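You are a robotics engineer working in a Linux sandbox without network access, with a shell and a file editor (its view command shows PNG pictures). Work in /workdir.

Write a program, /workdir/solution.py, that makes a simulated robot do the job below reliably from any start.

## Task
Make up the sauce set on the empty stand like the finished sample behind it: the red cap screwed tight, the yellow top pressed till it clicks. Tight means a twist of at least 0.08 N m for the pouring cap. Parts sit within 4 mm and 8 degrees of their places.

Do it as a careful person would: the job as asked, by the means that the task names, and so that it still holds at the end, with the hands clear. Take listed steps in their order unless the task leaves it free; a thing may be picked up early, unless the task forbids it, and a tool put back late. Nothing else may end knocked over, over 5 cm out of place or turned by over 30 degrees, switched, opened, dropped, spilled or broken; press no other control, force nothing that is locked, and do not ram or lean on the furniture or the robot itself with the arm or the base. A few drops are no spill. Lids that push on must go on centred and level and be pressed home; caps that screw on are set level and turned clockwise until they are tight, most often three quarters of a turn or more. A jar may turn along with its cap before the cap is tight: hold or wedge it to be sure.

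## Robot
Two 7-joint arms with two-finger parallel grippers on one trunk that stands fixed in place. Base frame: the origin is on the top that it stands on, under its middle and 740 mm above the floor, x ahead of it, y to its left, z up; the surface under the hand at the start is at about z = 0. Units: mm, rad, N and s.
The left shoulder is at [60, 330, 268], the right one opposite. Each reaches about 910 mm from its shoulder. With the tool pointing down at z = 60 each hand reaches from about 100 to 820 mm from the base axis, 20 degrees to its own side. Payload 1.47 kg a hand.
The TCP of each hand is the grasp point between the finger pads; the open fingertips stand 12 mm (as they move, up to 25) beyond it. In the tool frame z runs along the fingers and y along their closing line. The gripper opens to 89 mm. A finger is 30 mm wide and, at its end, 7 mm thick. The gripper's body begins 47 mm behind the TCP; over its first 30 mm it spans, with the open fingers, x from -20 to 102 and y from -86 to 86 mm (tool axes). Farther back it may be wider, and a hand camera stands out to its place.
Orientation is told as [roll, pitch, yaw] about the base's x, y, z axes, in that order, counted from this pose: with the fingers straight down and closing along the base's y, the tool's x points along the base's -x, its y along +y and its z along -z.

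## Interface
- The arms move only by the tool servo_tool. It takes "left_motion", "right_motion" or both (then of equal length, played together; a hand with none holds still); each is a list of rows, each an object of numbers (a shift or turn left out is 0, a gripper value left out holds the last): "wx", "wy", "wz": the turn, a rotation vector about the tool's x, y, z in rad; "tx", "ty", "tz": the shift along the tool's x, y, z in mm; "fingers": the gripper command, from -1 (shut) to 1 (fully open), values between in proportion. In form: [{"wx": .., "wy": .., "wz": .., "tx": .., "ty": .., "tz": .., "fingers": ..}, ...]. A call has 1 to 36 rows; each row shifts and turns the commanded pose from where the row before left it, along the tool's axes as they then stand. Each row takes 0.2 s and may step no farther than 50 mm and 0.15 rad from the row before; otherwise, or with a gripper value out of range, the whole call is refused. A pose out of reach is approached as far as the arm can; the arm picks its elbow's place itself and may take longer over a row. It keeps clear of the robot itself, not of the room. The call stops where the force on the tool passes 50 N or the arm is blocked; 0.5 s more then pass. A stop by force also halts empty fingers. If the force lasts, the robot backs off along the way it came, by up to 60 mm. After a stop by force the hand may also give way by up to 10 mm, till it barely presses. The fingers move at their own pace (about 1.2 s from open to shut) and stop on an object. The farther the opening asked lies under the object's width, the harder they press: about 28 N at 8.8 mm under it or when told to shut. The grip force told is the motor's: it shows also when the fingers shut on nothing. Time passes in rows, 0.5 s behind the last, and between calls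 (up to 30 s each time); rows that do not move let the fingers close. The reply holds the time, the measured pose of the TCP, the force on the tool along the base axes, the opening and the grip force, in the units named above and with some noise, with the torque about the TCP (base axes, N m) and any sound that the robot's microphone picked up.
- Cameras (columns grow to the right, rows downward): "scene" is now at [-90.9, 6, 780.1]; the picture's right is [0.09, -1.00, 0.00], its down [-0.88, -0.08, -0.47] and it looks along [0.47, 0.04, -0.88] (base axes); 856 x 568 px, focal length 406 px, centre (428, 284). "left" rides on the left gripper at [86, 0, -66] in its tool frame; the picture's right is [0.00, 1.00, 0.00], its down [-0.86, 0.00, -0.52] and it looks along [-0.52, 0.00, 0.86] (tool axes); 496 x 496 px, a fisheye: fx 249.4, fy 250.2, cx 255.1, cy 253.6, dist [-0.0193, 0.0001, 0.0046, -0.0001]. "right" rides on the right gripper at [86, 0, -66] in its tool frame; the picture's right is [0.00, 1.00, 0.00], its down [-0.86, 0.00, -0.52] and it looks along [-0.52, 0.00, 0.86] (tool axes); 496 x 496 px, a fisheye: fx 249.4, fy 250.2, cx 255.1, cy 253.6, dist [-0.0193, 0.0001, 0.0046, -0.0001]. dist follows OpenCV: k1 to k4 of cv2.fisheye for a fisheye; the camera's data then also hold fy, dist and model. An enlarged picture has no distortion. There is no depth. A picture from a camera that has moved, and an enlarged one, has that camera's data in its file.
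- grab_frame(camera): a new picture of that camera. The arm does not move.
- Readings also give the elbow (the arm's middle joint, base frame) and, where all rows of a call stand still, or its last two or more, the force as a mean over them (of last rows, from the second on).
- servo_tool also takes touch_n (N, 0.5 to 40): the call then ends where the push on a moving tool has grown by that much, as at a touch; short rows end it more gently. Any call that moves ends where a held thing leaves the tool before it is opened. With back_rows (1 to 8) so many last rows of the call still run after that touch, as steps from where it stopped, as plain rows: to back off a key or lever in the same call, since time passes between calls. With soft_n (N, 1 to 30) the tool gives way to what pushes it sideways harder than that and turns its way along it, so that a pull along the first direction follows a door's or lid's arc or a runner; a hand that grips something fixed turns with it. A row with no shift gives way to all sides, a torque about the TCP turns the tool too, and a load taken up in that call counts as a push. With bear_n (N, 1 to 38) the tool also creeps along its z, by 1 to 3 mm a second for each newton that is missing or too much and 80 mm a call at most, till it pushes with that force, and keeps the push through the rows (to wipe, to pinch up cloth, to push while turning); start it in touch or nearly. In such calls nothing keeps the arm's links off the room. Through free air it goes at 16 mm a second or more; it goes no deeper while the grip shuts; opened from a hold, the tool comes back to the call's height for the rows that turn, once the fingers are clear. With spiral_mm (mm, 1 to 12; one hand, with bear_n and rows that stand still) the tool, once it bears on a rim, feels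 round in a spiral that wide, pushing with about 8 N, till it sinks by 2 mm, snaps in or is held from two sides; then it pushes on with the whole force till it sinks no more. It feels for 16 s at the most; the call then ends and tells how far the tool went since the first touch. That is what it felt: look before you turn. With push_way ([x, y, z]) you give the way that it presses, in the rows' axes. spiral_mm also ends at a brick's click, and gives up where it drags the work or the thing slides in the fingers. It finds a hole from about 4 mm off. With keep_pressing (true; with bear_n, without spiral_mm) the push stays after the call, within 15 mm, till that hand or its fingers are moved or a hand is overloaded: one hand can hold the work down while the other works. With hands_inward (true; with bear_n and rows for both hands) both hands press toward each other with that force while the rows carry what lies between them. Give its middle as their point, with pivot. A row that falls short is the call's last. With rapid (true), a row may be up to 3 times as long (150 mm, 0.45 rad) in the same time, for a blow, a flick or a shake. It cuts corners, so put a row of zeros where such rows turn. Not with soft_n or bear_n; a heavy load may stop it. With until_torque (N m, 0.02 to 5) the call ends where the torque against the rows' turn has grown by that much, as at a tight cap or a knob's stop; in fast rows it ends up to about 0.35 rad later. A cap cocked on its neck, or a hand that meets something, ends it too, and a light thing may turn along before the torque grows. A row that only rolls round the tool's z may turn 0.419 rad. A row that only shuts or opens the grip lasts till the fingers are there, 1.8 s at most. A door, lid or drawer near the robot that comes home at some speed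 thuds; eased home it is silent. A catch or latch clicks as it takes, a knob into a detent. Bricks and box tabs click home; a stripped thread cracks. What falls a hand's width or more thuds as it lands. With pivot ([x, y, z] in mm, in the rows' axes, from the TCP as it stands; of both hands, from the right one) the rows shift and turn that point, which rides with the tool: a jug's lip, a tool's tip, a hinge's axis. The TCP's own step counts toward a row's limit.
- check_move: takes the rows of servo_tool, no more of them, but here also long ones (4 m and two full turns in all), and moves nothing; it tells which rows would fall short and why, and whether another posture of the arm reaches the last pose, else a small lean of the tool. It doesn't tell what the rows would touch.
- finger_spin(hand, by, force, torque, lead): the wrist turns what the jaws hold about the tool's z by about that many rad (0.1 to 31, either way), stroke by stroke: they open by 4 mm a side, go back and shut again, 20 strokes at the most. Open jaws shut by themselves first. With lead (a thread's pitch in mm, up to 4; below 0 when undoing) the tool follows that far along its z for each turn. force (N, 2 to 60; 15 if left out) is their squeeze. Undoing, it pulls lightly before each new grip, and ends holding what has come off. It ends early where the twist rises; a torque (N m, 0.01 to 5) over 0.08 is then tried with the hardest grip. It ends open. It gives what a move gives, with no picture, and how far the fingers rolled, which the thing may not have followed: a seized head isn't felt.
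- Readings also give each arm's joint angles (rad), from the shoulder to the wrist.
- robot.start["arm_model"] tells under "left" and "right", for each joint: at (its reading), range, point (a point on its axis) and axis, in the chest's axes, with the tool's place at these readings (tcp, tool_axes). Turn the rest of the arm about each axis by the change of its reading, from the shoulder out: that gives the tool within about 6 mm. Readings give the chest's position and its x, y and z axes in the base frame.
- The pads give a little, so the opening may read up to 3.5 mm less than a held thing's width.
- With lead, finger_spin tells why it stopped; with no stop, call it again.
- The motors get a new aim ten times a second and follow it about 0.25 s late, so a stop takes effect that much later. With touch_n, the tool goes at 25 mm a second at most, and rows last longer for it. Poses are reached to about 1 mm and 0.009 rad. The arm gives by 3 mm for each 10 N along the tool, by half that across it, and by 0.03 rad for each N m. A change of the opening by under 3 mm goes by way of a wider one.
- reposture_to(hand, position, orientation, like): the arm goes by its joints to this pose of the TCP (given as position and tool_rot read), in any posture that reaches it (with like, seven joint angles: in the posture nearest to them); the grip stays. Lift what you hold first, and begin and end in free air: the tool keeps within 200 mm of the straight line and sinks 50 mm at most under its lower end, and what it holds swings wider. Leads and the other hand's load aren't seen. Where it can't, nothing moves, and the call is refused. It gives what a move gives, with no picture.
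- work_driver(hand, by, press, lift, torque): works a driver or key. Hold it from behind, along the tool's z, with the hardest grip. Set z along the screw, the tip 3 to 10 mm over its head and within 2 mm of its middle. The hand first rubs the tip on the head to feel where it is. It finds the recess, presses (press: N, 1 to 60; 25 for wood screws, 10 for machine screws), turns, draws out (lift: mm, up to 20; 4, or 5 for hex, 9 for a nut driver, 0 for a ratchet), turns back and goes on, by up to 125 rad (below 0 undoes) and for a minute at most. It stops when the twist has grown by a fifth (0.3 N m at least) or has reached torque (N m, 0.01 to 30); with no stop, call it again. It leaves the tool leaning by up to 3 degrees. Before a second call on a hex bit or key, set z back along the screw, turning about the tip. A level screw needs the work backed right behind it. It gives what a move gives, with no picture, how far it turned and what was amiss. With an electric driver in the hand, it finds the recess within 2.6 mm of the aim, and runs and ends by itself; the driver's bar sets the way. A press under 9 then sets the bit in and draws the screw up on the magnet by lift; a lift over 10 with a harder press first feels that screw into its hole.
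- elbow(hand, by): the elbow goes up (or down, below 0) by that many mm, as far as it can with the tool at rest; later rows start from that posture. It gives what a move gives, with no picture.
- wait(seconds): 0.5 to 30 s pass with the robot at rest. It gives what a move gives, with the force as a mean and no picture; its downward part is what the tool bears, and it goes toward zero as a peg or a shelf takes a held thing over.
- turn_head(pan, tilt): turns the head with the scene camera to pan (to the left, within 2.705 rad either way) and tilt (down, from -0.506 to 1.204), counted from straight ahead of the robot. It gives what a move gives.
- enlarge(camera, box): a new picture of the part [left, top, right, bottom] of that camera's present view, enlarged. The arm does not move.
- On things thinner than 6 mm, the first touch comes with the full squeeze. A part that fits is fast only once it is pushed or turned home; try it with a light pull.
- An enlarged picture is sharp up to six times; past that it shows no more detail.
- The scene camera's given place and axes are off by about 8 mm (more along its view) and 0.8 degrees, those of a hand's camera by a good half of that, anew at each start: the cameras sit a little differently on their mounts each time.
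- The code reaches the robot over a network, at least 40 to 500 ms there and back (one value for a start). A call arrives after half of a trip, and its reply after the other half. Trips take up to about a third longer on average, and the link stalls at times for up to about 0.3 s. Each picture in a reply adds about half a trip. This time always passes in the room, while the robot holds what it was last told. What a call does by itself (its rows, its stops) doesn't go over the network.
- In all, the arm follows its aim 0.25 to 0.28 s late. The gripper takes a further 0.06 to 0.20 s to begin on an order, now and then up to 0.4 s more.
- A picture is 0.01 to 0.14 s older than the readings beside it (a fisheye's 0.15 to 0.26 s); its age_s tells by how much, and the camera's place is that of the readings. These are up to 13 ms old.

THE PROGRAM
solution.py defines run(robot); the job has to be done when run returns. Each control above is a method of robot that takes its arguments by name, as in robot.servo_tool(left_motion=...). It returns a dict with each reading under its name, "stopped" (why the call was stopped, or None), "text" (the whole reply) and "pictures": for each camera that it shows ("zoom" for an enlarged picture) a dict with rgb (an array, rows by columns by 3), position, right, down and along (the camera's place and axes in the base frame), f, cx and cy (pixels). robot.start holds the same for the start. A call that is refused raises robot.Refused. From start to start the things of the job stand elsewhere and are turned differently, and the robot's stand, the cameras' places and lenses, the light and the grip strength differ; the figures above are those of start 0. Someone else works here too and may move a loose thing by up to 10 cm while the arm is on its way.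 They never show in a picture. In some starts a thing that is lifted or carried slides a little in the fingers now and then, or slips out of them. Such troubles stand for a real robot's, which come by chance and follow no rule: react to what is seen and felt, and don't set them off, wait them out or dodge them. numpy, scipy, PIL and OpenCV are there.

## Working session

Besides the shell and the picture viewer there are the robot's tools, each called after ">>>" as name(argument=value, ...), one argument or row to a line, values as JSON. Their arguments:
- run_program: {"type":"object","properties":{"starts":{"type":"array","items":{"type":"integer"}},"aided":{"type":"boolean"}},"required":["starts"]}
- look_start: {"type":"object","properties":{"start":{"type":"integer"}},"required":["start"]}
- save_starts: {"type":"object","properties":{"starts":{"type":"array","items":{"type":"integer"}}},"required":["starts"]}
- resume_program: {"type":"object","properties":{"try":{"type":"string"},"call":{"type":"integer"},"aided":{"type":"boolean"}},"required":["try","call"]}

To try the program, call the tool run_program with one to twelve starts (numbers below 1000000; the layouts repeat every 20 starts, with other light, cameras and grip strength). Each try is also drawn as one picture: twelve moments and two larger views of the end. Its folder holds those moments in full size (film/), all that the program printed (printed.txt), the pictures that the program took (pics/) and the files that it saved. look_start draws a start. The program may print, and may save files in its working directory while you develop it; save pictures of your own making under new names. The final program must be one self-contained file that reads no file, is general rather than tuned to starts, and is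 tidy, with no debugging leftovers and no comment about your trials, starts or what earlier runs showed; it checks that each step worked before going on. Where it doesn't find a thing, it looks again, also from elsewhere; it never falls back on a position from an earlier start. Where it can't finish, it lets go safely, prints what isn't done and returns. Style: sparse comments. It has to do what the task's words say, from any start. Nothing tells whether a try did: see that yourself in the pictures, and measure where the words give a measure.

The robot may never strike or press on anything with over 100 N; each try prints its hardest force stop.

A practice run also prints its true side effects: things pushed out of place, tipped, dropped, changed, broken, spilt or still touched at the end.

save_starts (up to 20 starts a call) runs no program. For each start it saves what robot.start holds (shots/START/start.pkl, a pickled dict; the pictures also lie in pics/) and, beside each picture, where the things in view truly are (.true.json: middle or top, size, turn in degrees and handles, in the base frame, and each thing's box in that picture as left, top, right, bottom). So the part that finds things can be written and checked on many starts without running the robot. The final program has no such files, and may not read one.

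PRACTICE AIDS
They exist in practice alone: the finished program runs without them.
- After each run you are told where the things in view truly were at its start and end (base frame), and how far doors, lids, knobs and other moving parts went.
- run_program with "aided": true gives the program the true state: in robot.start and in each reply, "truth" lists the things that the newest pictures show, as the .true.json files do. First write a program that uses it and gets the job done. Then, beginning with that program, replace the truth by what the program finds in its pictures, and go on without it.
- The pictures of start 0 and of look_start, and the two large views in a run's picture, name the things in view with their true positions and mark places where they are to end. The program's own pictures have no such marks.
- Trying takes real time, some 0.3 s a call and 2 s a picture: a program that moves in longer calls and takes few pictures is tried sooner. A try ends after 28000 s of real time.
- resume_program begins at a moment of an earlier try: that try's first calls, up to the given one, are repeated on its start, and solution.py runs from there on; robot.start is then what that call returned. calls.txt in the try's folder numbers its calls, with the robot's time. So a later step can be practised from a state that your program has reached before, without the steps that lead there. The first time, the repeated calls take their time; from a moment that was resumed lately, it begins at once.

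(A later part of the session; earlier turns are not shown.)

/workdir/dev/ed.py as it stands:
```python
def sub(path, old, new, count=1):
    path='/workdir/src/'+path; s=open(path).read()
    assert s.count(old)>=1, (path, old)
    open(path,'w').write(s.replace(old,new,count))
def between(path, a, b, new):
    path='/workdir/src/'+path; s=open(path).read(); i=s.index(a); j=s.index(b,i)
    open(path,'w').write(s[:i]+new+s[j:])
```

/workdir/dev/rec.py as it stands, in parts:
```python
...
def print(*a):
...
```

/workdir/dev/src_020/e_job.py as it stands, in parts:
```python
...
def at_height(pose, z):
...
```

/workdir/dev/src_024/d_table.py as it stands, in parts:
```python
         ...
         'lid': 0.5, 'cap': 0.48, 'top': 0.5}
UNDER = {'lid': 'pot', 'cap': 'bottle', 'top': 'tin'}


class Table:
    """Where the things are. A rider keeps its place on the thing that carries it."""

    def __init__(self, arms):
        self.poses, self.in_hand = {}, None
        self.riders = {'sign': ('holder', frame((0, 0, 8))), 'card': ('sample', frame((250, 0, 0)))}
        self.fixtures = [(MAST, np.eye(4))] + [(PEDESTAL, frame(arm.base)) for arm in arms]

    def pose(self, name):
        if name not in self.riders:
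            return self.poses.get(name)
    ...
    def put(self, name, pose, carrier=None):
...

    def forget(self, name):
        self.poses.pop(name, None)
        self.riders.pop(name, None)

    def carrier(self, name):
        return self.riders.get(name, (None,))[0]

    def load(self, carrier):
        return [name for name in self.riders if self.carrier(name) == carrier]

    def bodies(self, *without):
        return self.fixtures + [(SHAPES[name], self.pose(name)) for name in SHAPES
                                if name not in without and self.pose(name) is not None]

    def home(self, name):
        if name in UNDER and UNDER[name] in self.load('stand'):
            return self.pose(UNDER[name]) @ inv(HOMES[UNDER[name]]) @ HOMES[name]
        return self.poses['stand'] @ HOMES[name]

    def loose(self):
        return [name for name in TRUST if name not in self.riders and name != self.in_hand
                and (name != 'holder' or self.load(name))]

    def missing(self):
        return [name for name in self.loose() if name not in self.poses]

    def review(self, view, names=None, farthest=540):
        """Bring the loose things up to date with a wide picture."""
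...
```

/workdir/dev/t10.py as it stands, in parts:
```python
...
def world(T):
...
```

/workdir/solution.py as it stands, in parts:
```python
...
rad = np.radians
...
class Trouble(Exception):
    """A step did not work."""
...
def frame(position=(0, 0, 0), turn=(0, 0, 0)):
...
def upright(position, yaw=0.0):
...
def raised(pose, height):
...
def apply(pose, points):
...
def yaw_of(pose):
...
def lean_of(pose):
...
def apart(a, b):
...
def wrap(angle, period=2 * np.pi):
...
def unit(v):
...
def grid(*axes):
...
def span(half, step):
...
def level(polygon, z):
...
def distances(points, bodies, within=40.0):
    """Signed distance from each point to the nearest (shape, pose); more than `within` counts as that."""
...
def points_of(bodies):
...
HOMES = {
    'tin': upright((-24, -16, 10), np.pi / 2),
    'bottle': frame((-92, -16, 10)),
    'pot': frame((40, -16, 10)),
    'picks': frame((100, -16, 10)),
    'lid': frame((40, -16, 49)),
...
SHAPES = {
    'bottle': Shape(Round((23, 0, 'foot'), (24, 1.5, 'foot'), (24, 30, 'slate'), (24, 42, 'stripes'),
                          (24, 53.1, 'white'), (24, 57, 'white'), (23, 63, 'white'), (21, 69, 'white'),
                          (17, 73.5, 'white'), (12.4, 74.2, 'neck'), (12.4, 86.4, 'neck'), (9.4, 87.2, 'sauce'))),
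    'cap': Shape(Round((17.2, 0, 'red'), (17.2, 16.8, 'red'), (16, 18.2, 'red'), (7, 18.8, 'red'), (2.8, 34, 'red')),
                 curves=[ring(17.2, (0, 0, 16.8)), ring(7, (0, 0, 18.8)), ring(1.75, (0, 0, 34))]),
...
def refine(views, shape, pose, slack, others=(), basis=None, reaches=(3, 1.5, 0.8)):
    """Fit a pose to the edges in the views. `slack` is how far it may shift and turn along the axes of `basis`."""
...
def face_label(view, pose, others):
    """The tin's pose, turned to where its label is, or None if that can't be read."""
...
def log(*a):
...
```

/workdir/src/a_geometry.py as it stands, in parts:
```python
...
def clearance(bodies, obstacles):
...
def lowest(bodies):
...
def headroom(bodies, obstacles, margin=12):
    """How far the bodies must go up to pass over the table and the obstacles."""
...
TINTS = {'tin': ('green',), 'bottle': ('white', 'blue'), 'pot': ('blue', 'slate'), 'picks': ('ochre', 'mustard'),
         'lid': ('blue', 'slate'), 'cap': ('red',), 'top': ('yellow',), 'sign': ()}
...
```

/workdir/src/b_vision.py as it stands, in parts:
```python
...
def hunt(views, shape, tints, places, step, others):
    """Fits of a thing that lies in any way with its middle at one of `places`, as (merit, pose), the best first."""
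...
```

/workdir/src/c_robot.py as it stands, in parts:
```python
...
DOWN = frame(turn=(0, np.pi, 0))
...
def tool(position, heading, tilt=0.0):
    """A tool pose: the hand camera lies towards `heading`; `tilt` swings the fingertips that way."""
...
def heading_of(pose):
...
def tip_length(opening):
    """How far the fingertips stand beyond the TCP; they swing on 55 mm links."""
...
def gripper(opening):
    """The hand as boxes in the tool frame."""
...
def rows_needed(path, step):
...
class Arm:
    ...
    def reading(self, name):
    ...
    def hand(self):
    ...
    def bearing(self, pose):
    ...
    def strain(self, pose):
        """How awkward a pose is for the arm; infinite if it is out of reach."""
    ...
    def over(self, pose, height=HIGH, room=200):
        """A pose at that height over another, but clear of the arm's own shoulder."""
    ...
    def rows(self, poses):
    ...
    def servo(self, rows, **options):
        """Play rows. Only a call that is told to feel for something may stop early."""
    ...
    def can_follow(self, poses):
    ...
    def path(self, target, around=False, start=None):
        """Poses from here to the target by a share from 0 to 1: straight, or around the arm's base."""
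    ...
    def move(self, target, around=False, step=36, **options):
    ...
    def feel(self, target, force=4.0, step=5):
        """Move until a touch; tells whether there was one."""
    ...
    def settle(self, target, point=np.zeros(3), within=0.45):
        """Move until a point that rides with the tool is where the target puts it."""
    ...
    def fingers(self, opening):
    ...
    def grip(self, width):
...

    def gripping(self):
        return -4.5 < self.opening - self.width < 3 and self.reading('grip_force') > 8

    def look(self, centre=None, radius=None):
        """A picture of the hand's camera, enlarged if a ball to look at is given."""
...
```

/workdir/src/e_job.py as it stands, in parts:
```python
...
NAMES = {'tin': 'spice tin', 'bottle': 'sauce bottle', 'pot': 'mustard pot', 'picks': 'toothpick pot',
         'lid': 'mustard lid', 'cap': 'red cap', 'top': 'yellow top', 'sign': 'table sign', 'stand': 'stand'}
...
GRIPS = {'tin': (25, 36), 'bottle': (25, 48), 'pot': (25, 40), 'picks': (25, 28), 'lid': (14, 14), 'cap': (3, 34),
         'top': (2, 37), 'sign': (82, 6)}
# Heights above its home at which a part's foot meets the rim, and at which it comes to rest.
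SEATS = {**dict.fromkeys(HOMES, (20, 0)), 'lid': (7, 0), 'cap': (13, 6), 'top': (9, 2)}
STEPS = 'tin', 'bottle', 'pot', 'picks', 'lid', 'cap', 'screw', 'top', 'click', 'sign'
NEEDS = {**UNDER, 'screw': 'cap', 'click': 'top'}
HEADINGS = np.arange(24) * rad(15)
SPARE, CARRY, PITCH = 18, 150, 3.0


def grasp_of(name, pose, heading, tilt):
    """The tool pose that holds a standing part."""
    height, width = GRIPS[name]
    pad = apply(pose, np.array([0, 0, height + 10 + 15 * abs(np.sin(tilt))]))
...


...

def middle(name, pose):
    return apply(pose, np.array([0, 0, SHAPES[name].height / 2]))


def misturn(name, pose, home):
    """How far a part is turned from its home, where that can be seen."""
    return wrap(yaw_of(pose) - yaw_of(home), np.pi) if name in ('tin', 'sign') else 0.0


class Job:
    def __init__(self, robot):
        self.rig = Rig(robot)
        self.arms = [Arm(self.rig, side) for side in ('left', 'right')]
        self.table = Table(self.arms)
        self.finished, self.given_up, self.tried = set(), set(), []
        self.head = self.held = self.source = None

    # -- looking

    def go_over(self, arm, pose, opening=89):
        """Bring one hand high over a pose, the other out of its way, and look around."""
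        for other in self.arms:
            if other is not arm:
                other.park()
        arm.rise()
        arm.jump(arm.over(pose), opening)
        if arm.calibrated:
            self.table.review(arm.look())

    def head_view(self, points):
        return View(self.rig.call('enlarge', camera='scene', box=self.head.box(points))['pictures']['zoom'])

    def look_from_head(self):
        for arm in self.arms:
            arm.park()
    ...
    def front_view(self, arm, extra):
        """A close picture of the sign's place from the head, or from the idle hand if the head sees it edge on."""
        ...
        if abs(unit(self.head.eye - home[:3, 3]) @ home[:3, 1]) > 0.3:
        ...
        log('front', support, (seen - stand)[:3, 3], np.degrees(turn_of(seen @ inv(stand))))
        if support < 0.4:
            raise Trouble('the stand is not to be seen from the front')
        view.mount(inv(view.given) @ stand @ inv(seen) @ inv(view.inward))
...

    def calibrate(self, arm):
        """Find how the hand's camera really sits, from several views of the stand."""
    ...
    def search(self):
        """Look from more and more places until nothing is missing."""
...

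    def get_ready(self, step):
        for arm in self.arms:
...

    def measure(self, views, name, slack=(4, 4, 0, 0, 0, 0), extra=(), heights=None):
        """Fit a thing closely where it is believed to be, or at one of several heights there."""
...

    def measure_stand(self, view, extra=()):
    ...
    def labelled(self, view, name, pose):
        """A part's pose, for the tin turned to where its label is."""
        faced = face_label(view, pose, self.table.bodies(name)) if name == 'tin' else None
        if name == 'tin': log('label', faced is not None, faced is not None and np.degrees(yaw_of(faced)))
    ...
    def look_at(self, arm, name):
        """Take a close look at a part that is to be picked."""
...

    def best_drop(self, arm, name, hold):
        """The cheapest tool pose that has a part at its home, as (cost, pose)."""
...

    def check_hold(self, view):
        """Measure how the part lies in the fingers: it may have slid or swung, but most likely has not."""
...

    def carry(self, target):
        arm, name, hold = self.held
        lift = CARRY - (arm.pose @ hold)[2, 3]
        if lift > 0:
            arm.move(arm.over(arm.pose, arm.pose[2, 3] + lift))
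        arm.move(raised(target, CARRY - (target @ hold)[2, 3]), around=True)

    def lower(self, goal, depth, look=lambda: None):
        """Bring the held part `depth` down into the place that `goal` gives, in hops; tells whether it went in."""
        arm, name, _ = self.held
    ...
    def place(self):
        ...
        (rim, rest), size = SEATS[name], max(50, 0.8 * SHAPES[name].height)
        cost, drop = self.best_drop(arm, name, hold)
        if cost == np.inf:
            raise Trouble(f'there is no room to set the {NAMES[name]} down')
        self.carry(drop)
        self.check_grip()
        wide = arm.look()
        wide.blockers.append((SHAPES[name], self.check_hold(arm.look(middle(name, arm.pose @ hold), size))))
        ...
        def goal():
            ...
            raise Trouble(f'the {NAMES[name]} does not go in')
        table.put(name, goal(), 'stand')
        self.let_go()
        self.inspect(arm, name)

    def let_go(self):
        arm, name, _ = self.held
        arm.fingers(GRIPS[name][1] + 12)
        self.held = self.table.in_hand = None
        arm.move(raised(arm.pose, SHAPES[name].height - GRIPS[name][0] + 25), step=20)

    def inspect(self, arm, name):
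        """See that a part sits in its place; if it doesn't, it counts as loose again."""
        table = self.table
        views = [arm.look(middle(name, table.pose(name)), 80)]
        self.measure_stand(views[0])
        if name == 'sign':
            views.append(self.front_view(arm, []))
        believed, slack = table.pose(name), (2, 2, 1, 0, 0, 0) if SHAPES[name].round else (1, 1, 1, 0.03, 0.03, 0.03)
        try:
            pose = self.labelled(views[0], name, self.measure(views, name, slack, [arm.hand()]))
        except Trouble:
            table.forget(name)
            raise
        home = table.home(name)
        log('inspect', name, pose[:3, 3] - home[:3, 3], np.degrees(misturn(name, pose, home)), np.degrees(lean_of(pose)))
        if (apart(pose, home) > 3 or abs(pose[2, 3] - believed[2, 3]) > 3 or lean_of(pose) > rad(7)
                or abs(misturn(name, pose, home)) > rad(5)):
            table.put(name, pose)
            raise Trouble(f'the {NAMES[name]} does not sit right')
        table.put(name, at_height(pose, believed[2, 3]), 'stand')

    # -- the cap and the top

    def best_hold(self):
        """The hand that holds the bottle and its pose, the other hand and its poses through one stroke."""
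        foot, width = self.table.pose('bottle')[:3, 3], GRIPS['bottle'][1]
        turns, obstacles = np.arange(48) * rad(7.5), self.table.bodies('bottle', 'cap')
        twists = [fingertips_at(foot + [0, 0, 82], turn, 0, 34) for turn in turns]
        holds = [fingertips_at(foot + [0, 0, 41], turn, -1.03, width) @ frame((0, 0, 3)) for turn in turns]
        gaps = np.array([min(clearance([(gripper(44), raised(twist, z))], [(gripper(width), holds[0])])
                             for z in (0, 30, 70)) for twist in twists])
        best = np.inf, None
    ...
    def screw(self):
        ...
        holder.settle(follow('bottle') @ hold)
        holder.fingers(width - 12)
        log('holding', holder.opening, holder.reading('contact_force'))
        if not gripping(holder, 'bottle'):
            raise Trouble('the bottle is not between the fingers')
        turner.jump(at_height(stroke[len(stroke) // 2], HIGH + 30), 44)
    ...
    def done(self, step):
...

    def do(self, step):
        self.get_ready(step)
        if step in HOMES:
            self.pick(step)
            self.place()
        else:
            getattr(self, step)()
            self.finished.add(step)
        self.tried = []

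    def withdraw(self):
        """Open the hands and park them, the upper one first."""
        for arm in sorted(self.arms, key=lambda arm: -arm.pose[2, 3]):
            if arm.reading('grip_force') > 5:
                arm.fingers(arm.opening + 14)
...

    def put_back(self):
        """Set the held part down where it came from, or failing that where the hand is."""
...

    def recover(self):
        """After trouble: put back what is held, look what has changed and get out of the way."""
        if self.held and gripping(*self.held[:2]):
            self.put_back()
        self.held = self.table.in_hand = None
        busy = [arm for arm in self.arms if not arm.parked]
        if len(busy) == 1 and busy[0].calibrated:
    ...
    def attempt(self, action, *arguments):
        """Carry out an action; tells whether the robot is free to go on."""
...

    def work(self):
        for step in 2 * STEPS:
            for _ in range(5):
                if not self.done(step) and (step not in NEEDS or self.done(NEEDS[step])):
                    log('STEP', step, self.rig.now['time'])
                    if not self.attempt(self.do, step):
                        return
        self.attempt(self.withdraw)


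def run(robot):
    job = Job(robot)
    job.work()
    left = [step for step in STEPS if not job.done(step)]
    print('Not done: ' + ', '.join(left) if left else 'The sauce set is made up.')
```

```bash
cd /workdir; cat > /tmp/e1.py <<'E'
import sys; sys.path.insert(0,'dev')
from ed import *
D='d_table.py'; J='e_job.py'
sub(D,"""UNDER = {'lid': 'pot', 'cap': 'bottle', 'top': 'tin'}
""","""UNDER = {'lid': 'pot', 'cap': 'bottle', 'top': 'tin'}
# Heights above its home at which a part's foot meets the rim, and at which it comes to rest.
SEATS = {**dict.fromkeys(HOMES, (20, 0)), 'lid': (7, 0), 'cap': (13, 6), 'top': (9, 2)}


def misturn(name, pose, home):
    \"\"\"How far a part is turned from its home, where that can be seen.\"\"\"
    return wrap(yaw_of(pose) - yaw_of(home), np.pi) if name in ('tin', 'sign') else 0.0
""")
sub(D,'''    """Where the things are. A rider keeps its place on the thing that carries it."""
''','''    """Where the things are. A rider keeps its place on its carrier; a part that is astray may lie in any way."""
''')
sub(D,"self.poses, self.in_hand = {}, None","self.poses, self.last, self.astray = {}, {}, set()")
between(D,"    def forget(self, name):","    def carrier(",'''    def forget(self, name):
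        if self.pose(name) is not None:
            self.last[name] = self.pose(name)
        self.poses.pop(name, None)
        self.riders.pop(name, None)

    def lose(self, name, near):
        self.forget(name)
        self.last[name] = near
        self.astray.add(name)

    def enter(self, name, pose):
        """Note how a part was found: in its place, standing on the table, or otherwise."""
        home = self.home(name)
        gap, rest, plumb = (pose - home)[2, 3], SEATS[name][1], upright(pose[:3, 3], yaw_of(pose))
        self.astray.discard(name)
        if (apart(pose, home) < 3 and -3 < gap < rest + 3 and lean_of(pose) < rad(7)
                and abs(misturn(name, pose, home)) < rad(5)):
            self.put(name, at_height(plumb, home[2, 3] + np.clip(gap, 0, rest)), 'stand')
        elif SHAPES[name].round and lean_of(pose) < rad(9) and abs(pose[2, 3]) < 3:
            self.put(name, at_height(plumb, 0))
        else:
            self.put(name, pose)
            self.astray.add(name)

''')
between(D,"    def bodies(self, *without):","    def home(",'''    def things(self, *without):
        return [(SHAPES[name], self.pose(name)) for name in SHAPES if name not in without and self.pose(name) is not None]

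    def bodies(self, *without):
        return self.fixtures + self.things(*without)

''')
sub(D,"name not in self.riders and name != self.in_hand","name not in self.riders and name not in self.astray")

between(J,"# Heights above its home at which","STEPS =","")
sub(J,"SPARE, CARRY, PITCH = 18, 150, 3.0","ZONES = level(grid([170, 430], span(390, 130)[::2]), 0)\nSPARE, PITCH = 18, 3.0")
between(J,"def grasp_of(","class Job:",'''def middle(name, pose):
    return apply(pose, SHAPES[name].middle)


def fallen(pose):
    return lean_of(pose) > 0.7


def grip_width(name, pose):
    if not fallen(pose):
        return GRIPS[name][1]
    across = unit(np.cross(pose[:3, 2], [0, 0, 1]))
    return round(2 * SHAPES[name].radius if SHAPES[name].round else np.ptp(points_of([(SHAPES[name], pose)]) @ across))


def grasps(name, pose, tilt):
    """Tool poses that hold a part: from its upper end, or from above and across it if it has fallen."""
    shape, width = SHAPES[name], grip_width(name, pose)
    pad, back = np.array([0, 0, GRIPS[name][0] + 10]), frame((0, 0, 10 - tip_length(width)))
    if not fallen(pose):
        return [pose @ tool(pad + [0, 0, 15 * abs(np.sin(tilt))], heading, tilt) @ back
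                for heading in (HEADINGS if shape.round else (0, np.pi))]
    headings = np.arctan2(pose[1, 2], pose[0, 2]) + (HEADINGS if lean_of(pose) > 2.95 else np.array([0, np.pi]))
    poses = [tool(apply(pose, shape.middle if shape.round else pad), heading, tilt) @ back for heading in headings]
    return [raised(grasp, max(0, 1 - lowest([(gripper(width), grasp)])) + lift)
            for grasp in poses for lift in ((0, 12) if width < 12 else (0,))]


def clearing(name, pose, grasp, width):
    """How far a hand has to rise from its grasp to be well above the part."""
    return points_of([(SHAPES[name], pose)])[:, 2].max() - apply(grasp, np.array([0, 0, tip_length(width)]))[2] + 25


''')
between(J,"    def get_ready(self, step):","    def measure(self",'''    def views_of(self, centre, radius):
        """Enlarged pictures of a place from up to three sides."""
        def stations(arm):
            poses = [arm.over(tool(centre + 90 * np.array([np.cos(heading), np.sin(heading), 0]), heading))
                     for heading in arm.bearing(frame(centre)) + span(2.1, 0.3)]
            return arm, [pose for pose in poses if arm.strain(pose) < 8]

        arm, poses = max(map(stations, self.arms[::1 if centre[1] > 0 else -1]), key=lambda option: len(option[1]))
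        views = []
        for pose in (poses[0], poses[len(poses) // 2], poses[-1]) if len(poses) > 4 else ():
            self.go_over(arm, pose)
            views.append(arm.look(centre, radius))
        return views

    def locate(self, name):
        """Look for a part that may lie in any way, first where it was last."""
        table, shape = self.table, SHAPES[name]
        table.forget(name)
        near = middle(name, table.last.get(name, table.home(name))) * [1, 1, 0]
        for centre in [near] + sorted(ZONES, key=lambda zone: norm(zone - near)):
            for radius, step, heights, trust in ((180, 8, np.arange(4, 110, 8), 0.2), (15, 3, span(15, 3), 0.42)):
                views = self.views_of(centre, max(radius, 30 + 0.6 * shape.height))
                places = centre + grid(span(radius, step), span(radius, step), heights)
                merit, pose = (hunt(views, shape, TINTS[name], places, step, table.bodies()) + [(0, None)])[0]
                log('hunt', name, radius, len(views), merit, merit and (middle(name, pose), np.degrees(lean_of(pose))))
                if merit < trust:
                    break
                centre = middle(name, pose)
            else:
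                return table.enter(name, self.labelled(views[1], name, pose))

    def get_ready(self, step):
        table = self.table
        for arm in self.arms:
            if not arm.calibrated:
                if 'stand' not in table.poses:
                    self.look_from_head()
                self.calibrate(arm)
        missing = set(table.missing())
        if missing - self.given_up or missing & {'stand', 'holder' if step == 'sign' else step}:
            self.search()
        if 'stand' not in table.poses:
            raise Trouble('the stand is not to be seen')
        for name in HOMES:
            unknown = table.pose(name) is None
            if (unknown or name in table.astray) if name == step else unknown and name in table.astray - self.given_up:
                self.locate(name)
        self.given_up = {name for name in SHAPES if table.pose(name) is None}
        if step in self.given_up:
            raise Trouble(f'the {NAMES[name]} is not to be seen'.replace(NAMES[name], NAMES[step]))

''')
sub(J,"f'the {NAMES[name]} is not to be seen'.replace(NAMES[name], NAMES[step])","f'the {NAMES[step]} is not to be seen'")
sub(J,"""        faced = face_label(view, pose, self.table.bodies(name)) if name == 'tin' else None""",
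"""        faced = face_label(view, pose, self.table.bodies(name)) if name == 'tin' and not fallen(pose) else None""")
between(J,"    def best_drop(self","    def check_hold(",'''    def best_drop(self, arm, name, hold, width):
        """The cheapest tool pose that has a part at its home, as (cost, pose)."""
        home = raised(self.table.home(name), SEATS[name][1])
        drops = [home @ upright((0, 0, 0), turn) @ inv(hold)
                 for turn in ((0, np.pi) if name in ('tin', 'sign') else HEADINGS)]
        obstacles = self.table.bodies(name, 'stand', UNDER.get(name))
        return min(((self.cost(arm, drop, width + 12, obstacles), drop) for drop in drops), key=first)

    def best_rest(self, arm, name, hold, width):
        """The cheapest tool pose that has a round part on a free spot, as upright as may be, as (cost, pose)."""
        shape, obstacles = SHAPES[name], self.table.bodies(name)
        near = self.table.poses[name] if name in self.table.poses else arm.pose
        spots = level(grid(np.arange(160, 480, 35), span(385, 35)), 5)
        room = distances(spots, obstacles, 130) - shape.radius
        effort = norm(spots[:, :2] - near[:2, 3], axis=1) / 100 + 150 / np.maximum(room, 1)
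        best = np.inf, None
        for tilt in {np.clip(np.arctan2(hold[0, 2], -hold[2, 2]), -most, 1.2) for most in (0.62, 0.87)}:
            for i in np.argsort(effort)[:12:3]:
                for heading in HEADINGS[::2]:
                    rest = tool((0, 0, 0), heading, tilt) @ hold
                    rest = frame(spots[i] - middle(name, rest)) @ rest
                    rest, cost = raised(rest, -lowest([(shape, rest)])), effort[i] + 40 * lean_of(rest)
                    if cost < best[0] and room[i] > 20:
                        drop = rest @ inv(hold)
                        best = min(best, (cost + self.cost(arm, drop, width + 12, obstacles), drop), key=first)
        return best

    def best_grasp(self, name, plan):
        """The hand and its pose that are best for taking a part and for setting it down by the plan."""
        pose, obstacles = self.table.pose(name), self.table.bodies(name)
        width, best = grip_width(name, pose), (np.inf, None, None)
        for tilt in sorted(span(0.75 if SHAPES[name].round and not fallen(pose) else 1.1, 0.24), key=abs):
            for arm in self.arms if 6 * abs(tilt) < best[0] else ():
                options = [(self.cost(arm, grasp, width + SPARE, obstacles) + 6 * abs(tilt), grasp)
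                           for grasp in grasps(name, pose, tilt)]
                for cost, grasp in sorted(options, key=first)[:8 if name == 'tin' and not fallen(pose) else 2]:
                    if cost < best[0]:
                        best = min(best, (cost + plan(arm, name, inv(grasp) @ pose, width)[0], arm, grasp), key=first)
        log('grasp', name, best[0], width, best[1] and (best[1].side, np.degrees(heading_of(best[2])), lean_of(best[2] @ DOWN)))
        if best[0] == np.inf:
            raise Trouble(f'there is no room to grip the {NAMES[name]}')
        return best[1:]

    def route(self, arm, name, hold, width, start, target):
        """Tool poses from over one pose to over another that keep a part as low as is safe, even if it sags."""
        shape, things, at = SHAPES[name], self.table.things(name), arm.path(at_height(target, start[2, 3]), True, start)
        poses, sag = [at(share) for share in np.linspace(0, 1, rows_needed(at, 25) + 1)], shape.height - GRIPS[name][0]
        needs = [headroom([(gripper(width), pose), (shape, pose @ hold), (shape, raised(pose @ hold, -min(sag, 30)))], things)
                 for pose in poses]
        order = np.arange(len(poses))
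        lifts = (needs - 25 * np.maximum(abs(order - order[:, None]) - 1, 0)).max(1)
        return [raised(pose, lift) for pose, lift in zip(poses, lifts)]

    # -- picking and placing

    def pick(self, name, plan):
        table, (arm, grasp) = self.table, self.best_grasp(name, plan)
        planned = table.pose(name)
        hold, width = inv(grasp) @ planned, grip_width(name, planned)

        def aim(pose):
            """The planned grasp, moved along with the part."""
            if pose is None or 'stand' not in table.poses:
                raise Trouble(f'the {NAMES[name]} or the stand is gone from its place')
            turn = 0 if SHAPES[name].round else wrap(yaw_of(pose @ inv(planned)), np.pi)
            pad = np.array([0, 0, GRIPS[name][0] + 10])
            moved = upright(apply(pose, pad), turn) @ frame(-apply(planned, pad)) @ grasp
            moved = at_height(moved, grasp[2, 3])
            if apart(pose, planned) > 25 or self.cost(arm, moved, width + SPARE, table.bodies(name)) == np.inf:
                raise Trouble(f'the {NAMES[name]} or a thing beside it has moved')
            return moved

        self.tried.append((arm, grasp))
        self.go_over(arm, grasp, width + SPARE)
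        target, above = aim(table.pose(name)), clearing(name, planned, grasp, width)
        drop, hover = plan(arm, name, hold, width)[1], raised(target, max(above, 150 - target[2, 3]))
        way = [] if drop is None else self.route(arm, name, hold, width, target, drop)
        if not way or not arm.can_follow([hover, target, *way[:-1:3], way[-1], drop]):
            raise Trouble(f'the {arm.side} arm cannot take the {NAMES[name]} that way')
        arm.move(hover)
        table.review(arm.look())
        aim(table.pose(name))
        target = aim(self.look_at(arm, name))
        if plan(arm, name, inv(target) @ table.pose(name), width)[0] == np.inf:
            raise Trouble(f'the {NAMES[name]} could not be set down from that grip')
        for lift in (above, 0):
            if arm.feel(raised(target, lift), 3):
                raise Trouble(f'the hand touched something on its way to the {NAMES[name]}')
            target = aim(self.look_at(arm, name))
            arm.settle(raised(target, lift), within=0.8)
        if not arm.grip(width):
            table.lose(name, table.pose(name))
            raise Trouble(f'the {NAMES[name]} is not between the fingers')
        log('gripped', name, arm.opening, arm.reading('grip_force'))
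        self.source = self.look_at(arm, name)
        self.held = arm, name, inv(arm.pose) @ self.source
        table.lose(name, self.source)
        arm.move(raised(arm.pose, 25), step=12)

    def check_grip(self):
        arm, name, _ = self.held
        if not arm.gripping():
            raise Trouble(f'the {NAMES[name]} has slipped out of the fingers')

''')
between(J,"    def carry(self","    def lower(",'''    def carry(self, target):
        arm, name, hold = self.held
        way = self.route(arm, name, hold, arm.width, arm.pose, target)
        log('route', np.array([lowest([(SHAPES[name], p @ hold)]) for p in way]).round())
        arm.move(way[0])
        arm.servo(arm.rows(way[1:]) + [{}])
        self.check_grip()

''')
sub(J,"""        cost, drop = self.best_drop(arm, name, hold)
        if cost == np.inf:
            raise Trouble(f'there is no room to set the {NAMES[name]} down')
        self.carry(drop)
        self.check_grip()
""","""        cost, drop = self.best_drop(arm, name, hold, arm.width)
        if cost == np.inf:
            raise Trouble(f'there is no room to set the {NAMES[name]} down')
        self.carry(drop)
""")
between(J,"        table.put(name, goal(), 'stand')","    # -- the cap and the top",'''        self.let_go()
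        self.inspect(arm, name, goal())

    def let_go(self):
        (arm, name, hold), self.held = self.held, None
        self.table.lose(name, arm.pose @ hold)
        arm.fingers(max(arm.width, arm.opening) + 12)
        arm.move(raised(arm.pose, clearing(name, arm.pose @ hold, arm.pose, arm.width)), step=20)

    def set_aside(self):
        """Set the held part down: a round one on a free spot, the sign as it was found."""
        arm, name, hold = self.held
        try:
            drop = self.best_rest(arm, name, hold, arm.width)[1] if SHAPES[name].round else self.source @ inv(hold)
            if drop is not None:
                self.carry(drop)
            if name == 'sign' and not fallen(self.source):
                self.lower(lambda: self.source, 20)
        finally:
            if arm.loaded():
                arm.feel(raised(arm.pose, -5 - lowest([(SHAPES[name], arm.pose @ hold)])), 2, step=2)
            self.let_go()

    def inspect(self, arm, name, expected):
        """See that a part sits in its place."""
        table = self.table
        table.put(name, expected)
        views = [arm.look(middle(name, expected), 80)]
        self.measure_stand(views[0])
        if name == 'sign':
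            views.append(self.front_view(arm, []))
        slack = (2, 2, 1, 0, 0, 0) if SHAPES[name].round else (1, 1, 1, 0.03, 0.03, 0.03)
        pose = self.labelled(views[0], name, self.measure(views, name, slack, [arm.hand()], trust=0.6))
        home = table.home(name)
        log('inspect', name, pose[:3, 3] - home[:3, 3], np.degrees(misturn(name, pose, home)), np.degrees(lean_of(pose)))
        table.enter(name, pose)
        if not self.done(name):
            raise Trouble(f'the {NAMES[name]} does not sit right')

    def check(self):
        """Look the set over from three sides; a part that does not show in its place counts as astray."""
        table = self.table
        views = self.views_of(middle('stand', table.poses['stand']) + [0, 0, 35], 150)
        for name in set(table.load('stand')) - set(UNDER.values()) if views else ():
            known = table.pose(name)
            pose, support = refine(views, SHAPES[name], known, (2, 2, 2, 0.1, 0.1, 0), table.bodies(name))
            log('check', name, support, (pose - table.home(name))[:3, 3], np.degrees(lean_of(pose)))
            if support > 0.4:
                table.enter(name, pose)
            else:
                table.lose(name, known)

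''')
sub(J,"extra=(), heights=None):","extra=(), heights=None, trust=0.4):")
sub(J,"""        if support < 0.4:
            raise Trouble(f'the {NAMES[name]} is not where it was')""","""        if support < trust:
            raise Trouble(f'the {NAMES[name]} is not where it was')""")
sub(J,"""        holder.fingers(width - 12)
        log('holding', holder.opening, holder.reading('contact_force'))
        if not gripping(holder, 'bottle'):
""","""        if not holder.grip(width):
""")
between(J,"    def do(self, step):","    def withdraw(",'''    def do(self, step):
        self.get_ready(step)
        if step not in HOMES:
            getattr(self, step)()
            self.finished.add(step)
        elif SHAPES[step].round and fallen(self.table.pose(step)):
            self.pick(step, self.best_rest)
            self.set_aside()
        elif not self.done(step):
            self.pick(step, self.best_drop)
            self.place()
        self.tried = []

''')
between(J,"    def put_back(self):","        busy = [arm",'''    def recover(self):
        """After trouble: set down what is held, look what has changed and get out of the way."""
        if self.held:
            self.set_aside() if self.held[0].loaded() else self.let_go()
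''')
between(J,"    def work(self):","def run(robot)",'''    def work(self):
        for step in (*STEPS, 'check', *STEPS):
            for _ in range(8):
                if self.done(step) or (step in NEEDS and not self.done(NEEDS[step])):
                    break
                log('STEP', step, self.rig.now['time'])
                if not self.attempt(self.do, step):
                    return
                if step in self.given_up:
                    break
        self.attempt(self.withdraw)


''')
sub('c_robot.py','''    def gripping(self):
        return -4.5 < self.opening - self.width < 3 and self.reading('grip_force') > 8
''','''    def loaded(self):
        return self.reading('grip_force') > 8 and self.opening > 2

    def gripping(self):
        return self.loaded() and -4.5 < self.opening - self.width < 3
''')
E
python3 /tmp/e1.py; sh dev/build.sh; python3 -m pyflakes solution.py 2>/dev/null | head; cat dev/t15.py; grep -h "gripped sign" runs/024*/log.txt | head -5;  grep -h "HELD sign" runs/024*/log.txt | awk '{print $(NF-4),$(NF-3)}' | sort -n | head -5
```

```text
from util import *
from t10 import world,F
class Fake: pass
for run in list(F)[int(sys.argv[1]):int(sys.argv[2])]:
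    S=load(run); W=world(S[-1]['truth']); r=Fake(); r.start=pickle.load(open('shots/%d/start.pkl'%(int(run[-2:])%20),'rb')); j=Job(r)
    for n,p in W.items():
        if n not in('sign','card'): j.table.poses[n]=p
    print('=====',run)
    for st in STEPS:
        t=time.time()
        try:
            if st in HOMES:
                arm,g=j.best_grasp(st); c,d=j.best_drop(arm,st,inv(g)@j.table.pose(st)); print('      at',j.table.pose(st)[:2,3],'drop %.1f %.0f'%(c,np.degrees(heading_of(d))),'t %.1f'%(time.time()-t))
            if st=='screw': j.best_hold(); print('      t %.1f'%(time.time()-t))
        except Trouble as e: print('!!!!!',st,e)
        if st in HOMES: j.table.put(st,j.table.home(st),'stand')
 684.4 #386 gripped sign 6.3 27.3
 623.9 #375 gripped sign 6.2 27.2
 708.1 #402 gripped sign 6.1 19.8
 668.4 #387 gripped sign 6.0 27.3
 724.2 #466 gripped sign 6.1 26.8
[ 0.1
[ 0.4
[ 1.
5.9 26.5
5.9 26.7
```

```bash
cd /workdir; export OMP_NUM_THREADS=1 OPENBLAS_NUM_THREADS=1; cat > dev/t31.py <<'E'
from util import *
from t10 import world,F
class Fake: pass
for run in list(F)[int(sys.argv[1]):int(sys.argv[2])]:
    S=load(run); W=world(S[-1]['truth']); r=Fake(); r.start=pickle.load(open('shots/%d/start.pkl'%(int(run[-2:])%20),'rb')); j=Job(r)
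    for n,p in W.items():
        if n not in('sign','card'): j.table.poses[n]=p
    print('=====',run)
    for st in STEPS:
        t=time.time()
        try:
            if st in HOMES:
                w=GRIPS[st][1]; arm,g=j.best_grasp(st,j.best_drop); hold=inv(g)@j.table.pose(st); c,d=j.best_drop(arm,st,hold,w)
                way=j.route(arm,st,hold,w,g,d)
                print('      t %.1f'%(time.time()-t), np.array([lowest([(SHAPES[st],p@hold)]) for p in way]).round(), 'min clear %.1f'%min(clearance([(gripper(w),p),(SHAPES[st],p@hold)],j.table.bodies(st)) for p in way))
        except Trouble as e: print('!!!!!',st,e)
        if st in HOMES: j.table.put(st,j.table.home(st),'stand')
E
python3 dev/t31.py 0 3
```

```text
===== 017_start21
grasp tin 1.5 36 ('left', -52.0, 0.0)
      t 1.1 [42. 42. 42. 42. 42. 42. 47. 72. 72. 72. 72. 72. 72. 72. 72.] min clear 40.0
grasp bottle 4.81 48 ('right', 111.0, 0.0)
      t 2.3 [ 42.  42.  42.  42.  42.  42.  42.  42.  42.  47.  72.  72.  88. 113. 113. 113.  88.] min clear 27.3
grasp pot 3.6 40 ('right', 35.0, 0.0)
      t 1.3 [33. 38. 63. 63. 63. 63. 63. 63. 63.] min clear 26.1
grasp picks 4.03 28 ('left', 28.0, 0.0)
      t 1.5 [42. 42. 42. 42. 44. 69. 69. 69. 69. 72. 72. 72. 72. 73. 98. 98. 98. 98. 73.] min clear 25.2
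grasp lid 1.79 14 ('left', -156.0, 0.0)
      t 0.8 [25. 25. 48. 55. 56. 81. 81. 81. 81.] min clear 24.5
grasp cap 3.6 34 ('left', -121.0, 0.0)
      t 1.3 [ 64.  89. 114. 139. 139. 139. 139.] min clear 39.1
grasp top 4.39 37 ('right', -76.0, 0.0)
      t 2.3 [ 24.  24.  24.  24.  24.  24.  24.  29.  54.  54.  54.  54.  54.  61.  86. 100. 100. 100. 100. 100. 100.] min clear 21.6
grasp sign 3.78 6 ('left', 93.0, 0.0)
      t 0.2 [ 66.  66.  66.  66.  66.  66.  66.  42.  42.  42.  42.  42.  42.  42.  42.  64.  89. 114. 139. 139. 139. 139. 114.  89.  72.  72.  72.] min clear 19.5
===== 017_start22
grasp tin 1.7 36 ('left', 40.0, 0.0)
      t 0.5 [ 42.  42.  42.  42.  57.  82. 107. 107. 107. 107. 107. 107.  82.  72.  72.  72.  72.  72.  72.  72.  72.  72.  72.  72.  72.] min clear 19.4
grasp bottle 6.35 48 ('right', -31.0, 0.24)
      t 3.2 [ 42.  42.  42.  42.  42.  42.  42.  42.  42.  42.  42.  44.  69.  69.  69.  69.  69.  69.  69.  72.  72.  72.  72.  72.  72.  72.  88. 113. 113. 113. 113. 113.] min clear 37.3
grasp pot 3.39 40 ('right', 179.0, 0.0)
      t 1.4 [33. 33. 33. 33. 33. 38. 63. 63. 63. 63. 63. 63. 63.] min clear 23.1
grasp picks 2.52 28 ('right', 4.0, 0.0)
      t 0.8 [42. 47. 72. 72. 72. 73. 98. 98. 98. 98. 98. 73.] min clear 28.6
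grasp lid 1.72 14 ('right', 110.0, 0.0)
      t 0.8 [ 25.  25.  43.  68.  93. 100. 100. 100. 100. 100.] min clear 26.2
grasp cap 4.35 34 ('left', -26.0, 0.24)
      t 1.7 [ 42.  64.  89. 114. 139. 139. 139. 139.] min clear 28.0
grasp top 5.5 37 ('right', 28.0, 0.24)
      t 2.3 [ 24.  24.  24.  49.  74.  99.  99.  99. 100. 100. 100. 100. 100. 100.] min clear 21.9
grasp sign 3.7 6 ('left', -93.0, 0.0)
      t 0.2 [66. 66. 66. 66. 66. 66. 47. 72. 72. 72. 72. 72. 72. 72. 72. 72.] min clear 26.5
===== 017_start23
grasp tin 2.73 36 ('left', 38.0, 0.0)
      t 0.5 [42. 42. 42. 42. 42. 42. 42. 42. 42. 42. 42. 42. 42. 42. 42. 42. 47. 72. 72. 72. 72. 72. 72. 72. 72. 72. 72. 72.] min clear 18.4
grasp bottle 6.66 48 ('right', 39.0, 0.48)
      t 2.4 [ 42.  42.  47.  72.  72.  72.  72.  88. 113. 113. 113. 113. 113. 113. 113.] min clear 33.4
grasp pot 2.04 40 ('right', 10.0, 0.0)
      t 0.8 [33. 33. 33. 38. 63. 63. 63. 63. 63. 63. 63. 63.] min clear 22.7
grasp picks 3.48 28 ('right', -3.0, 0.0)
      t 1.2 [47. 72. 72. 72. 72. 72. 73. 98. 98. 98. 98. 98. 98. 73.] min clear 20.4
grasp lid 3.87 14 ('left', -71.0, 0.0)
      t 1.6 [25. 25. 25. 25. 25. 25. 25. 48. 55. 55. 71. 96. 96. 96. 89.] min clear 25.2
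grasp cap 2.73 34 ('left', 74.0, 0.0)
      t 0.7 [ 42.  42.  56.  81. 106. 106. 114. 139. 139. 139. 139. 139. 139. 139. 139. 139. 139. 139. 139. 139. 139. 139. 139.] min clear 15.0
grasp top 1.8 37 ('right', -53.0, 0.0)
      t 1.0 [ 24.  24.  24.  24.  24.  24.  29.  54.  54.  54.  54.  61.  86. 100. 100. 100. 100. 100. 100.  95.] min clear 22.8
grasp sign 4.81 6 ('left', 87.0, 0.0)
      t 0.2 [66. 66. 66. 66. 66. 66. 66. 42. 42. 42. 42. 42. 42. 47. 72. 72. 72. 72. 72. 72. 72. 72. 72. 72.] min clear 19.1
```

>>> run_program(
  starts=[48,58,41,46],
  aided=true,
)

```text
start 48: the program ran to its end; ended at 759 s after 481 calls; force stops 0; side effects: none; picture: runs/026_start48/film.png
truly, at the start (base frame, mm): sauce stand middle [262.0, 43.0, 15.0], turned -86.0 degrees; sauce bottle middle [366.0, -95.0, 44.0], turned -98.0 degrees; spice tin middle [467.0, 249.0, 31.0], turned 18.0 degrees; mustard pot middle [153.0, 146.0, 23.0], turned -97.0 degrees; toothpick pot middle [409.0, 28.0, 33.0], turned 176.0 degrees; table number sign middle [157.0, 405.0, 66.0], turned -53.0 degrees; mustard pot lid middle [287.0, 304.0, 14.0], turned 101.0 degrees; pouring cap middle [205.0, 233.0, 17.0], turned 142.0 degrees; shaker top middle [191.0, -143.0, 7.0], turned -120.0 degrees; sample toothpick pot middle [514.0, -30.0, 43.0], turned -90.0 degrees; sample mustard pot lid middle [514.0, 30.0, 63.0], turned -90.0 degrees; sample card middle [530.0, -180.0, 35.0], turned -90.0 degrees; sample mustard pot middle [514.0, 30.0, 33.0], turned -90.0 degrees; sample shaker top middle [514.0, 94.0, 69.0], turned 0.0 degrees; sample table number sign middle [564.0, 70.0, 68.0], turned -90.0 degrees; sample pouring cap middle [514.0, 162.0, 101.0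], turned -90.0 degrees
truly, at the end (base frame, mm): sauce stand middle [262.0, 43.0, 15.0], turned -86.0 degrees; sauce bottle middle [240.0, 133.0, 54.0], turned 175.0 degrees; spice tin middle [244.0, 66.0, 41.0], turned 5.0 degrees; mustard pot middle [248.0, 1.0, 33.0], turned -153.0 degrees; toothpick pot middle [253.0, -59.0, 43.0], turned -114.0 degrees; table number sign middle [296.0, 45.0, 68.0], turned 93.0 degrees; mustard pot lid middle [249.0, 1.0, 63.0], turned -55.0 degrees; pouring cap middle [240.0, 133.0, 101.0], turned 85.0 degrees; shaker top middle [244.0, 66.0, 69.0], turned -116.0 degrees; sign holder middle [157.0, 404.0, 12.0], turned -53.0 degrees
Trouble: stopped in row 8 (right hand): the held thing left the tool; the commanded pose is now the measured o
Trouble: the left arm cannot take the table sign that way.
Trouble: the table sign is not where it was.
The sauce set is made up.

start 58: the program ran to its end; ended at 619 s after 426 calls; force stops 0; side effects: none; picture: runs/026_start58/film.png
truly, at the start (base frame, mm): sauce stand middle [267.0, -12.0, 15.0], turned -91.0 degrees; sauce bottle middle [125.0, -157.0, 44.0], turned -87.0 degrees; spice tin middle [105.0, 80.0, 31.0], turned 50.0 degrees; mustard pot middle [300.0, -198.0, 23.0], turned 54.0 degrees; toothpick pot middle [88.0, -39.0, 33.0], turned 23.0 degrees; table number sign middle [287.0, 346.0, 66.0], turned -76.0 degrees; mustard pot lid middle [324.0, 184.0, 14.0], turned -161.0 degrees; pouring cap middle [130.0, 173.0, 17.0], turned -63.0 degrees; shaker top middle [406.0, -199.0, 7.0], turned -102.0 degrees; sample pouring cap middle [514.0, 112.0, 101.0], turned -90.0 degrees; sample sauce bottle middle [514.0, 112.0, 54.0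], turned -90.0 degrees; sample shaker top middle [514.0, 44.0, 69.0], turned 0.0 degrees; sample toothpick pot middle [514.0, -80.0, 43.0], turned -90.0 degrees; sample card middle [530.0, -230.0, 35.0], turned -90.0 degrees; sample mustard pot lid middle [514.0, -20.0, 63.0], turned -90.0 degrees; sample spice tin middle [514.0, 44.0, 41.0], turned 0.0 degrees
truly, at the end (base frame, mm): sauce stand middle [268.0, -12.0, 15.0], turned -91.0 degrees; sauce bottle middle [254.0, 79.0, 54.0], turned -70.0 degrees; spice tin middle [252.0, 12.0, 41.0], turned 0.0 degrees; mustard pot middle [251.0, -51.0, 33.0], turned -127.0 degrees; toothpick pot middle [251.0, -112.0, 43.0], turned 127.0 degrees; table number sign middle [301.0, -12.0, 68.0], turned -91.0 degrees; mustard pot lid middle [251.0, -51.0, 63.0], turned 33.0 degrees; pouring cap middle [254.0, 79.0, 101.0], turned -65.0 degrees; shaker top middle [252.0, 13.0, 70.0], turned -147.0 degrees; sign holder middle [287.0, 346.0, 12.0], turned -76.0 degrees
Trouble: the sauce bottle is not where it was.
The sauce set is made up.

start 41: the program ran to its end; ended at 763 s after 453 calls; force stops 0; side effects: none; picture: runs/026_start41/film.png
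truly, at the start (base frame, mm): sauce stand middle [289.0, 34.0, 15.0], turned -104.0 degrees; sauce bottle middle [408.0, -193.0, 44.0], turned -84.0 degrees; spice tin middle [430.0, 351.0, 31.0], turned 158.0 degrees; mustard pot middle [196.0, -164.0, 23.0], turned 95.0 degrees; toothpick pot middle [457.0, 149.0, 33.0], turned -32.0 degrees; table number sign middle [271.0, 356.0, 66.0], turned -87.0 degrees; mustard pot lid middle [430.0, 27.0, 14.0], turned -66.0 degrees; pouring cap middle [279.0, 250.0, 17.0], turned -61.0 degrees; shaker top middle [292.0, -254.0, 7.0], turned 59.0 degrees; sample mustard pot lid middle [564.0, -20.0, 63.0], turned -90.0 degrees; sample toothpick pot middle [564.0, -80.0, 43.0], turned -90.0 degrees; sample shaker top middle [564.0, 44.0, 69.0], turned 0.0 degrees; sample table number sign middle [614.0, 20.0, 68.0], turned -90.0 degrees; sample mustard pot middle [564.0, -20.0, 33.0], turned -90.0 degrees; sample pouring cap middle [564.0, 112.0, 101.0], turned -90.0 degrees; sample spice tin middle [564.0, 44.0, 41.0], turned 0.0 degrees
truly, at the end (base frame, mm): sauce stand middle [289.0, 34.0, 15.0], turned -104.0 degrees; sauce bottle middle [296.0, 128.0, 54.0], turned -114.0 degrees; spice tin middle [280.0, 62.0, 41.0], turned -14.0 degrees; mustard pot middle [264.0, -2.0, 33.0], turned 126.0 degrees; toothpick pot middle [250.0, -59.0, 43.0], turned -161.0 degrees; table number sign middle [323.0, 26.0, 68.0], turned 76.0 degrees; mustard pot lid middle [264.0, -2.0, 63.0], turned 113.0 degrees; pouring cap middle [296.0, 128.0, 101.0], turned 135.0 degrees; shaker top middle [280.0, 62.0, 69.0], turned 120.0 degrees; sign holder middle [271.0, 356.0, 12.0], turned -87.0 degrees
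Trouble: stopped in row 8 (left hand): the held thing left the tool; the commanded pose is now the measured on
The sauce set is made up.

start 46: the program ran to its end; ended at 700 s after 429 calls; force stops 0; side effects: none; picture: runs/026_start46/film.png
truly, at the start (base frame, mm): sauce stand middle [283.0, -21.0, 15.0], turned -93.0 degrees; sauce bottle middle [442.0, -112.0, 44.0], turned 137.0 degrees; spice tin middle [187.0, 342.0, 31.0], turned -136.0 degrees; mustard pot middle [113.0, -212.0, 23.0], turned 65.0 degrees; toothpick pot middle [434.0, 27.0, 33.0], turned 49.0 degrees; table number sign middle [394.0, 194.0, 66.0], turned -114.0 degrees; mustard pot lid middle [136.0, -131.0, 14.0], turned 98.0 degrees; pouring cap middle [307.0, 209.0, 17.0], turned -84.0 degrees; shaker top middle [399.0, -404.0, 7.0], turned -158.0 degrees; sample card middle [580.0, -280.0, 35.0], turned -90.0 degrees; sample toothpick pot middle [564.0, -130.0, 43.0], turned -90.0 degrees; sample mustard pot lid middle [564.0, -70.0, 63.0], turned -90.0 degrees; sample pouring cap middle [564.0, 62.0, 101.0], turned -90.0 degrees; sample mustard pot middle [564.0, -70.0, 33.0], turned -90.0 degrees; sign holder middle [394.0, 194.0, 12.0], turned -114.0 degrees; sample table number sign middle [614.0, -30.0, 68.0], turned -90.0 degrees
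truly, at the end (base frame, mm): sauce stand middle [283.0, -21.0, 15.0], turned -93.0 degrees; sauce bottle middle [270.0, 73.0, 54.0], turned 74.0 degrees; spice tin middle [269.0, 4.0, 41.0], turned 177.0 degrees; mustard pot middle [266.0, -60.0, 33.0], turned -73.0 degrees; toothpick pot middle [263.0, -119.0, 43.0], turned -14.0 degrees; table number sign middle [317.0, -22.0, 68.0], turned 87.0 degrees; mustard pot lid middle [265.0, -61.0, 63.0], turned 125.0 degrees; pouring cap middle [270.0, 73.0, 101.0], turned -117.0 degrees; shaker top middle [269.0, 4.0, 69.0], turned -162.0 degrees
The sauce set is made up.
```

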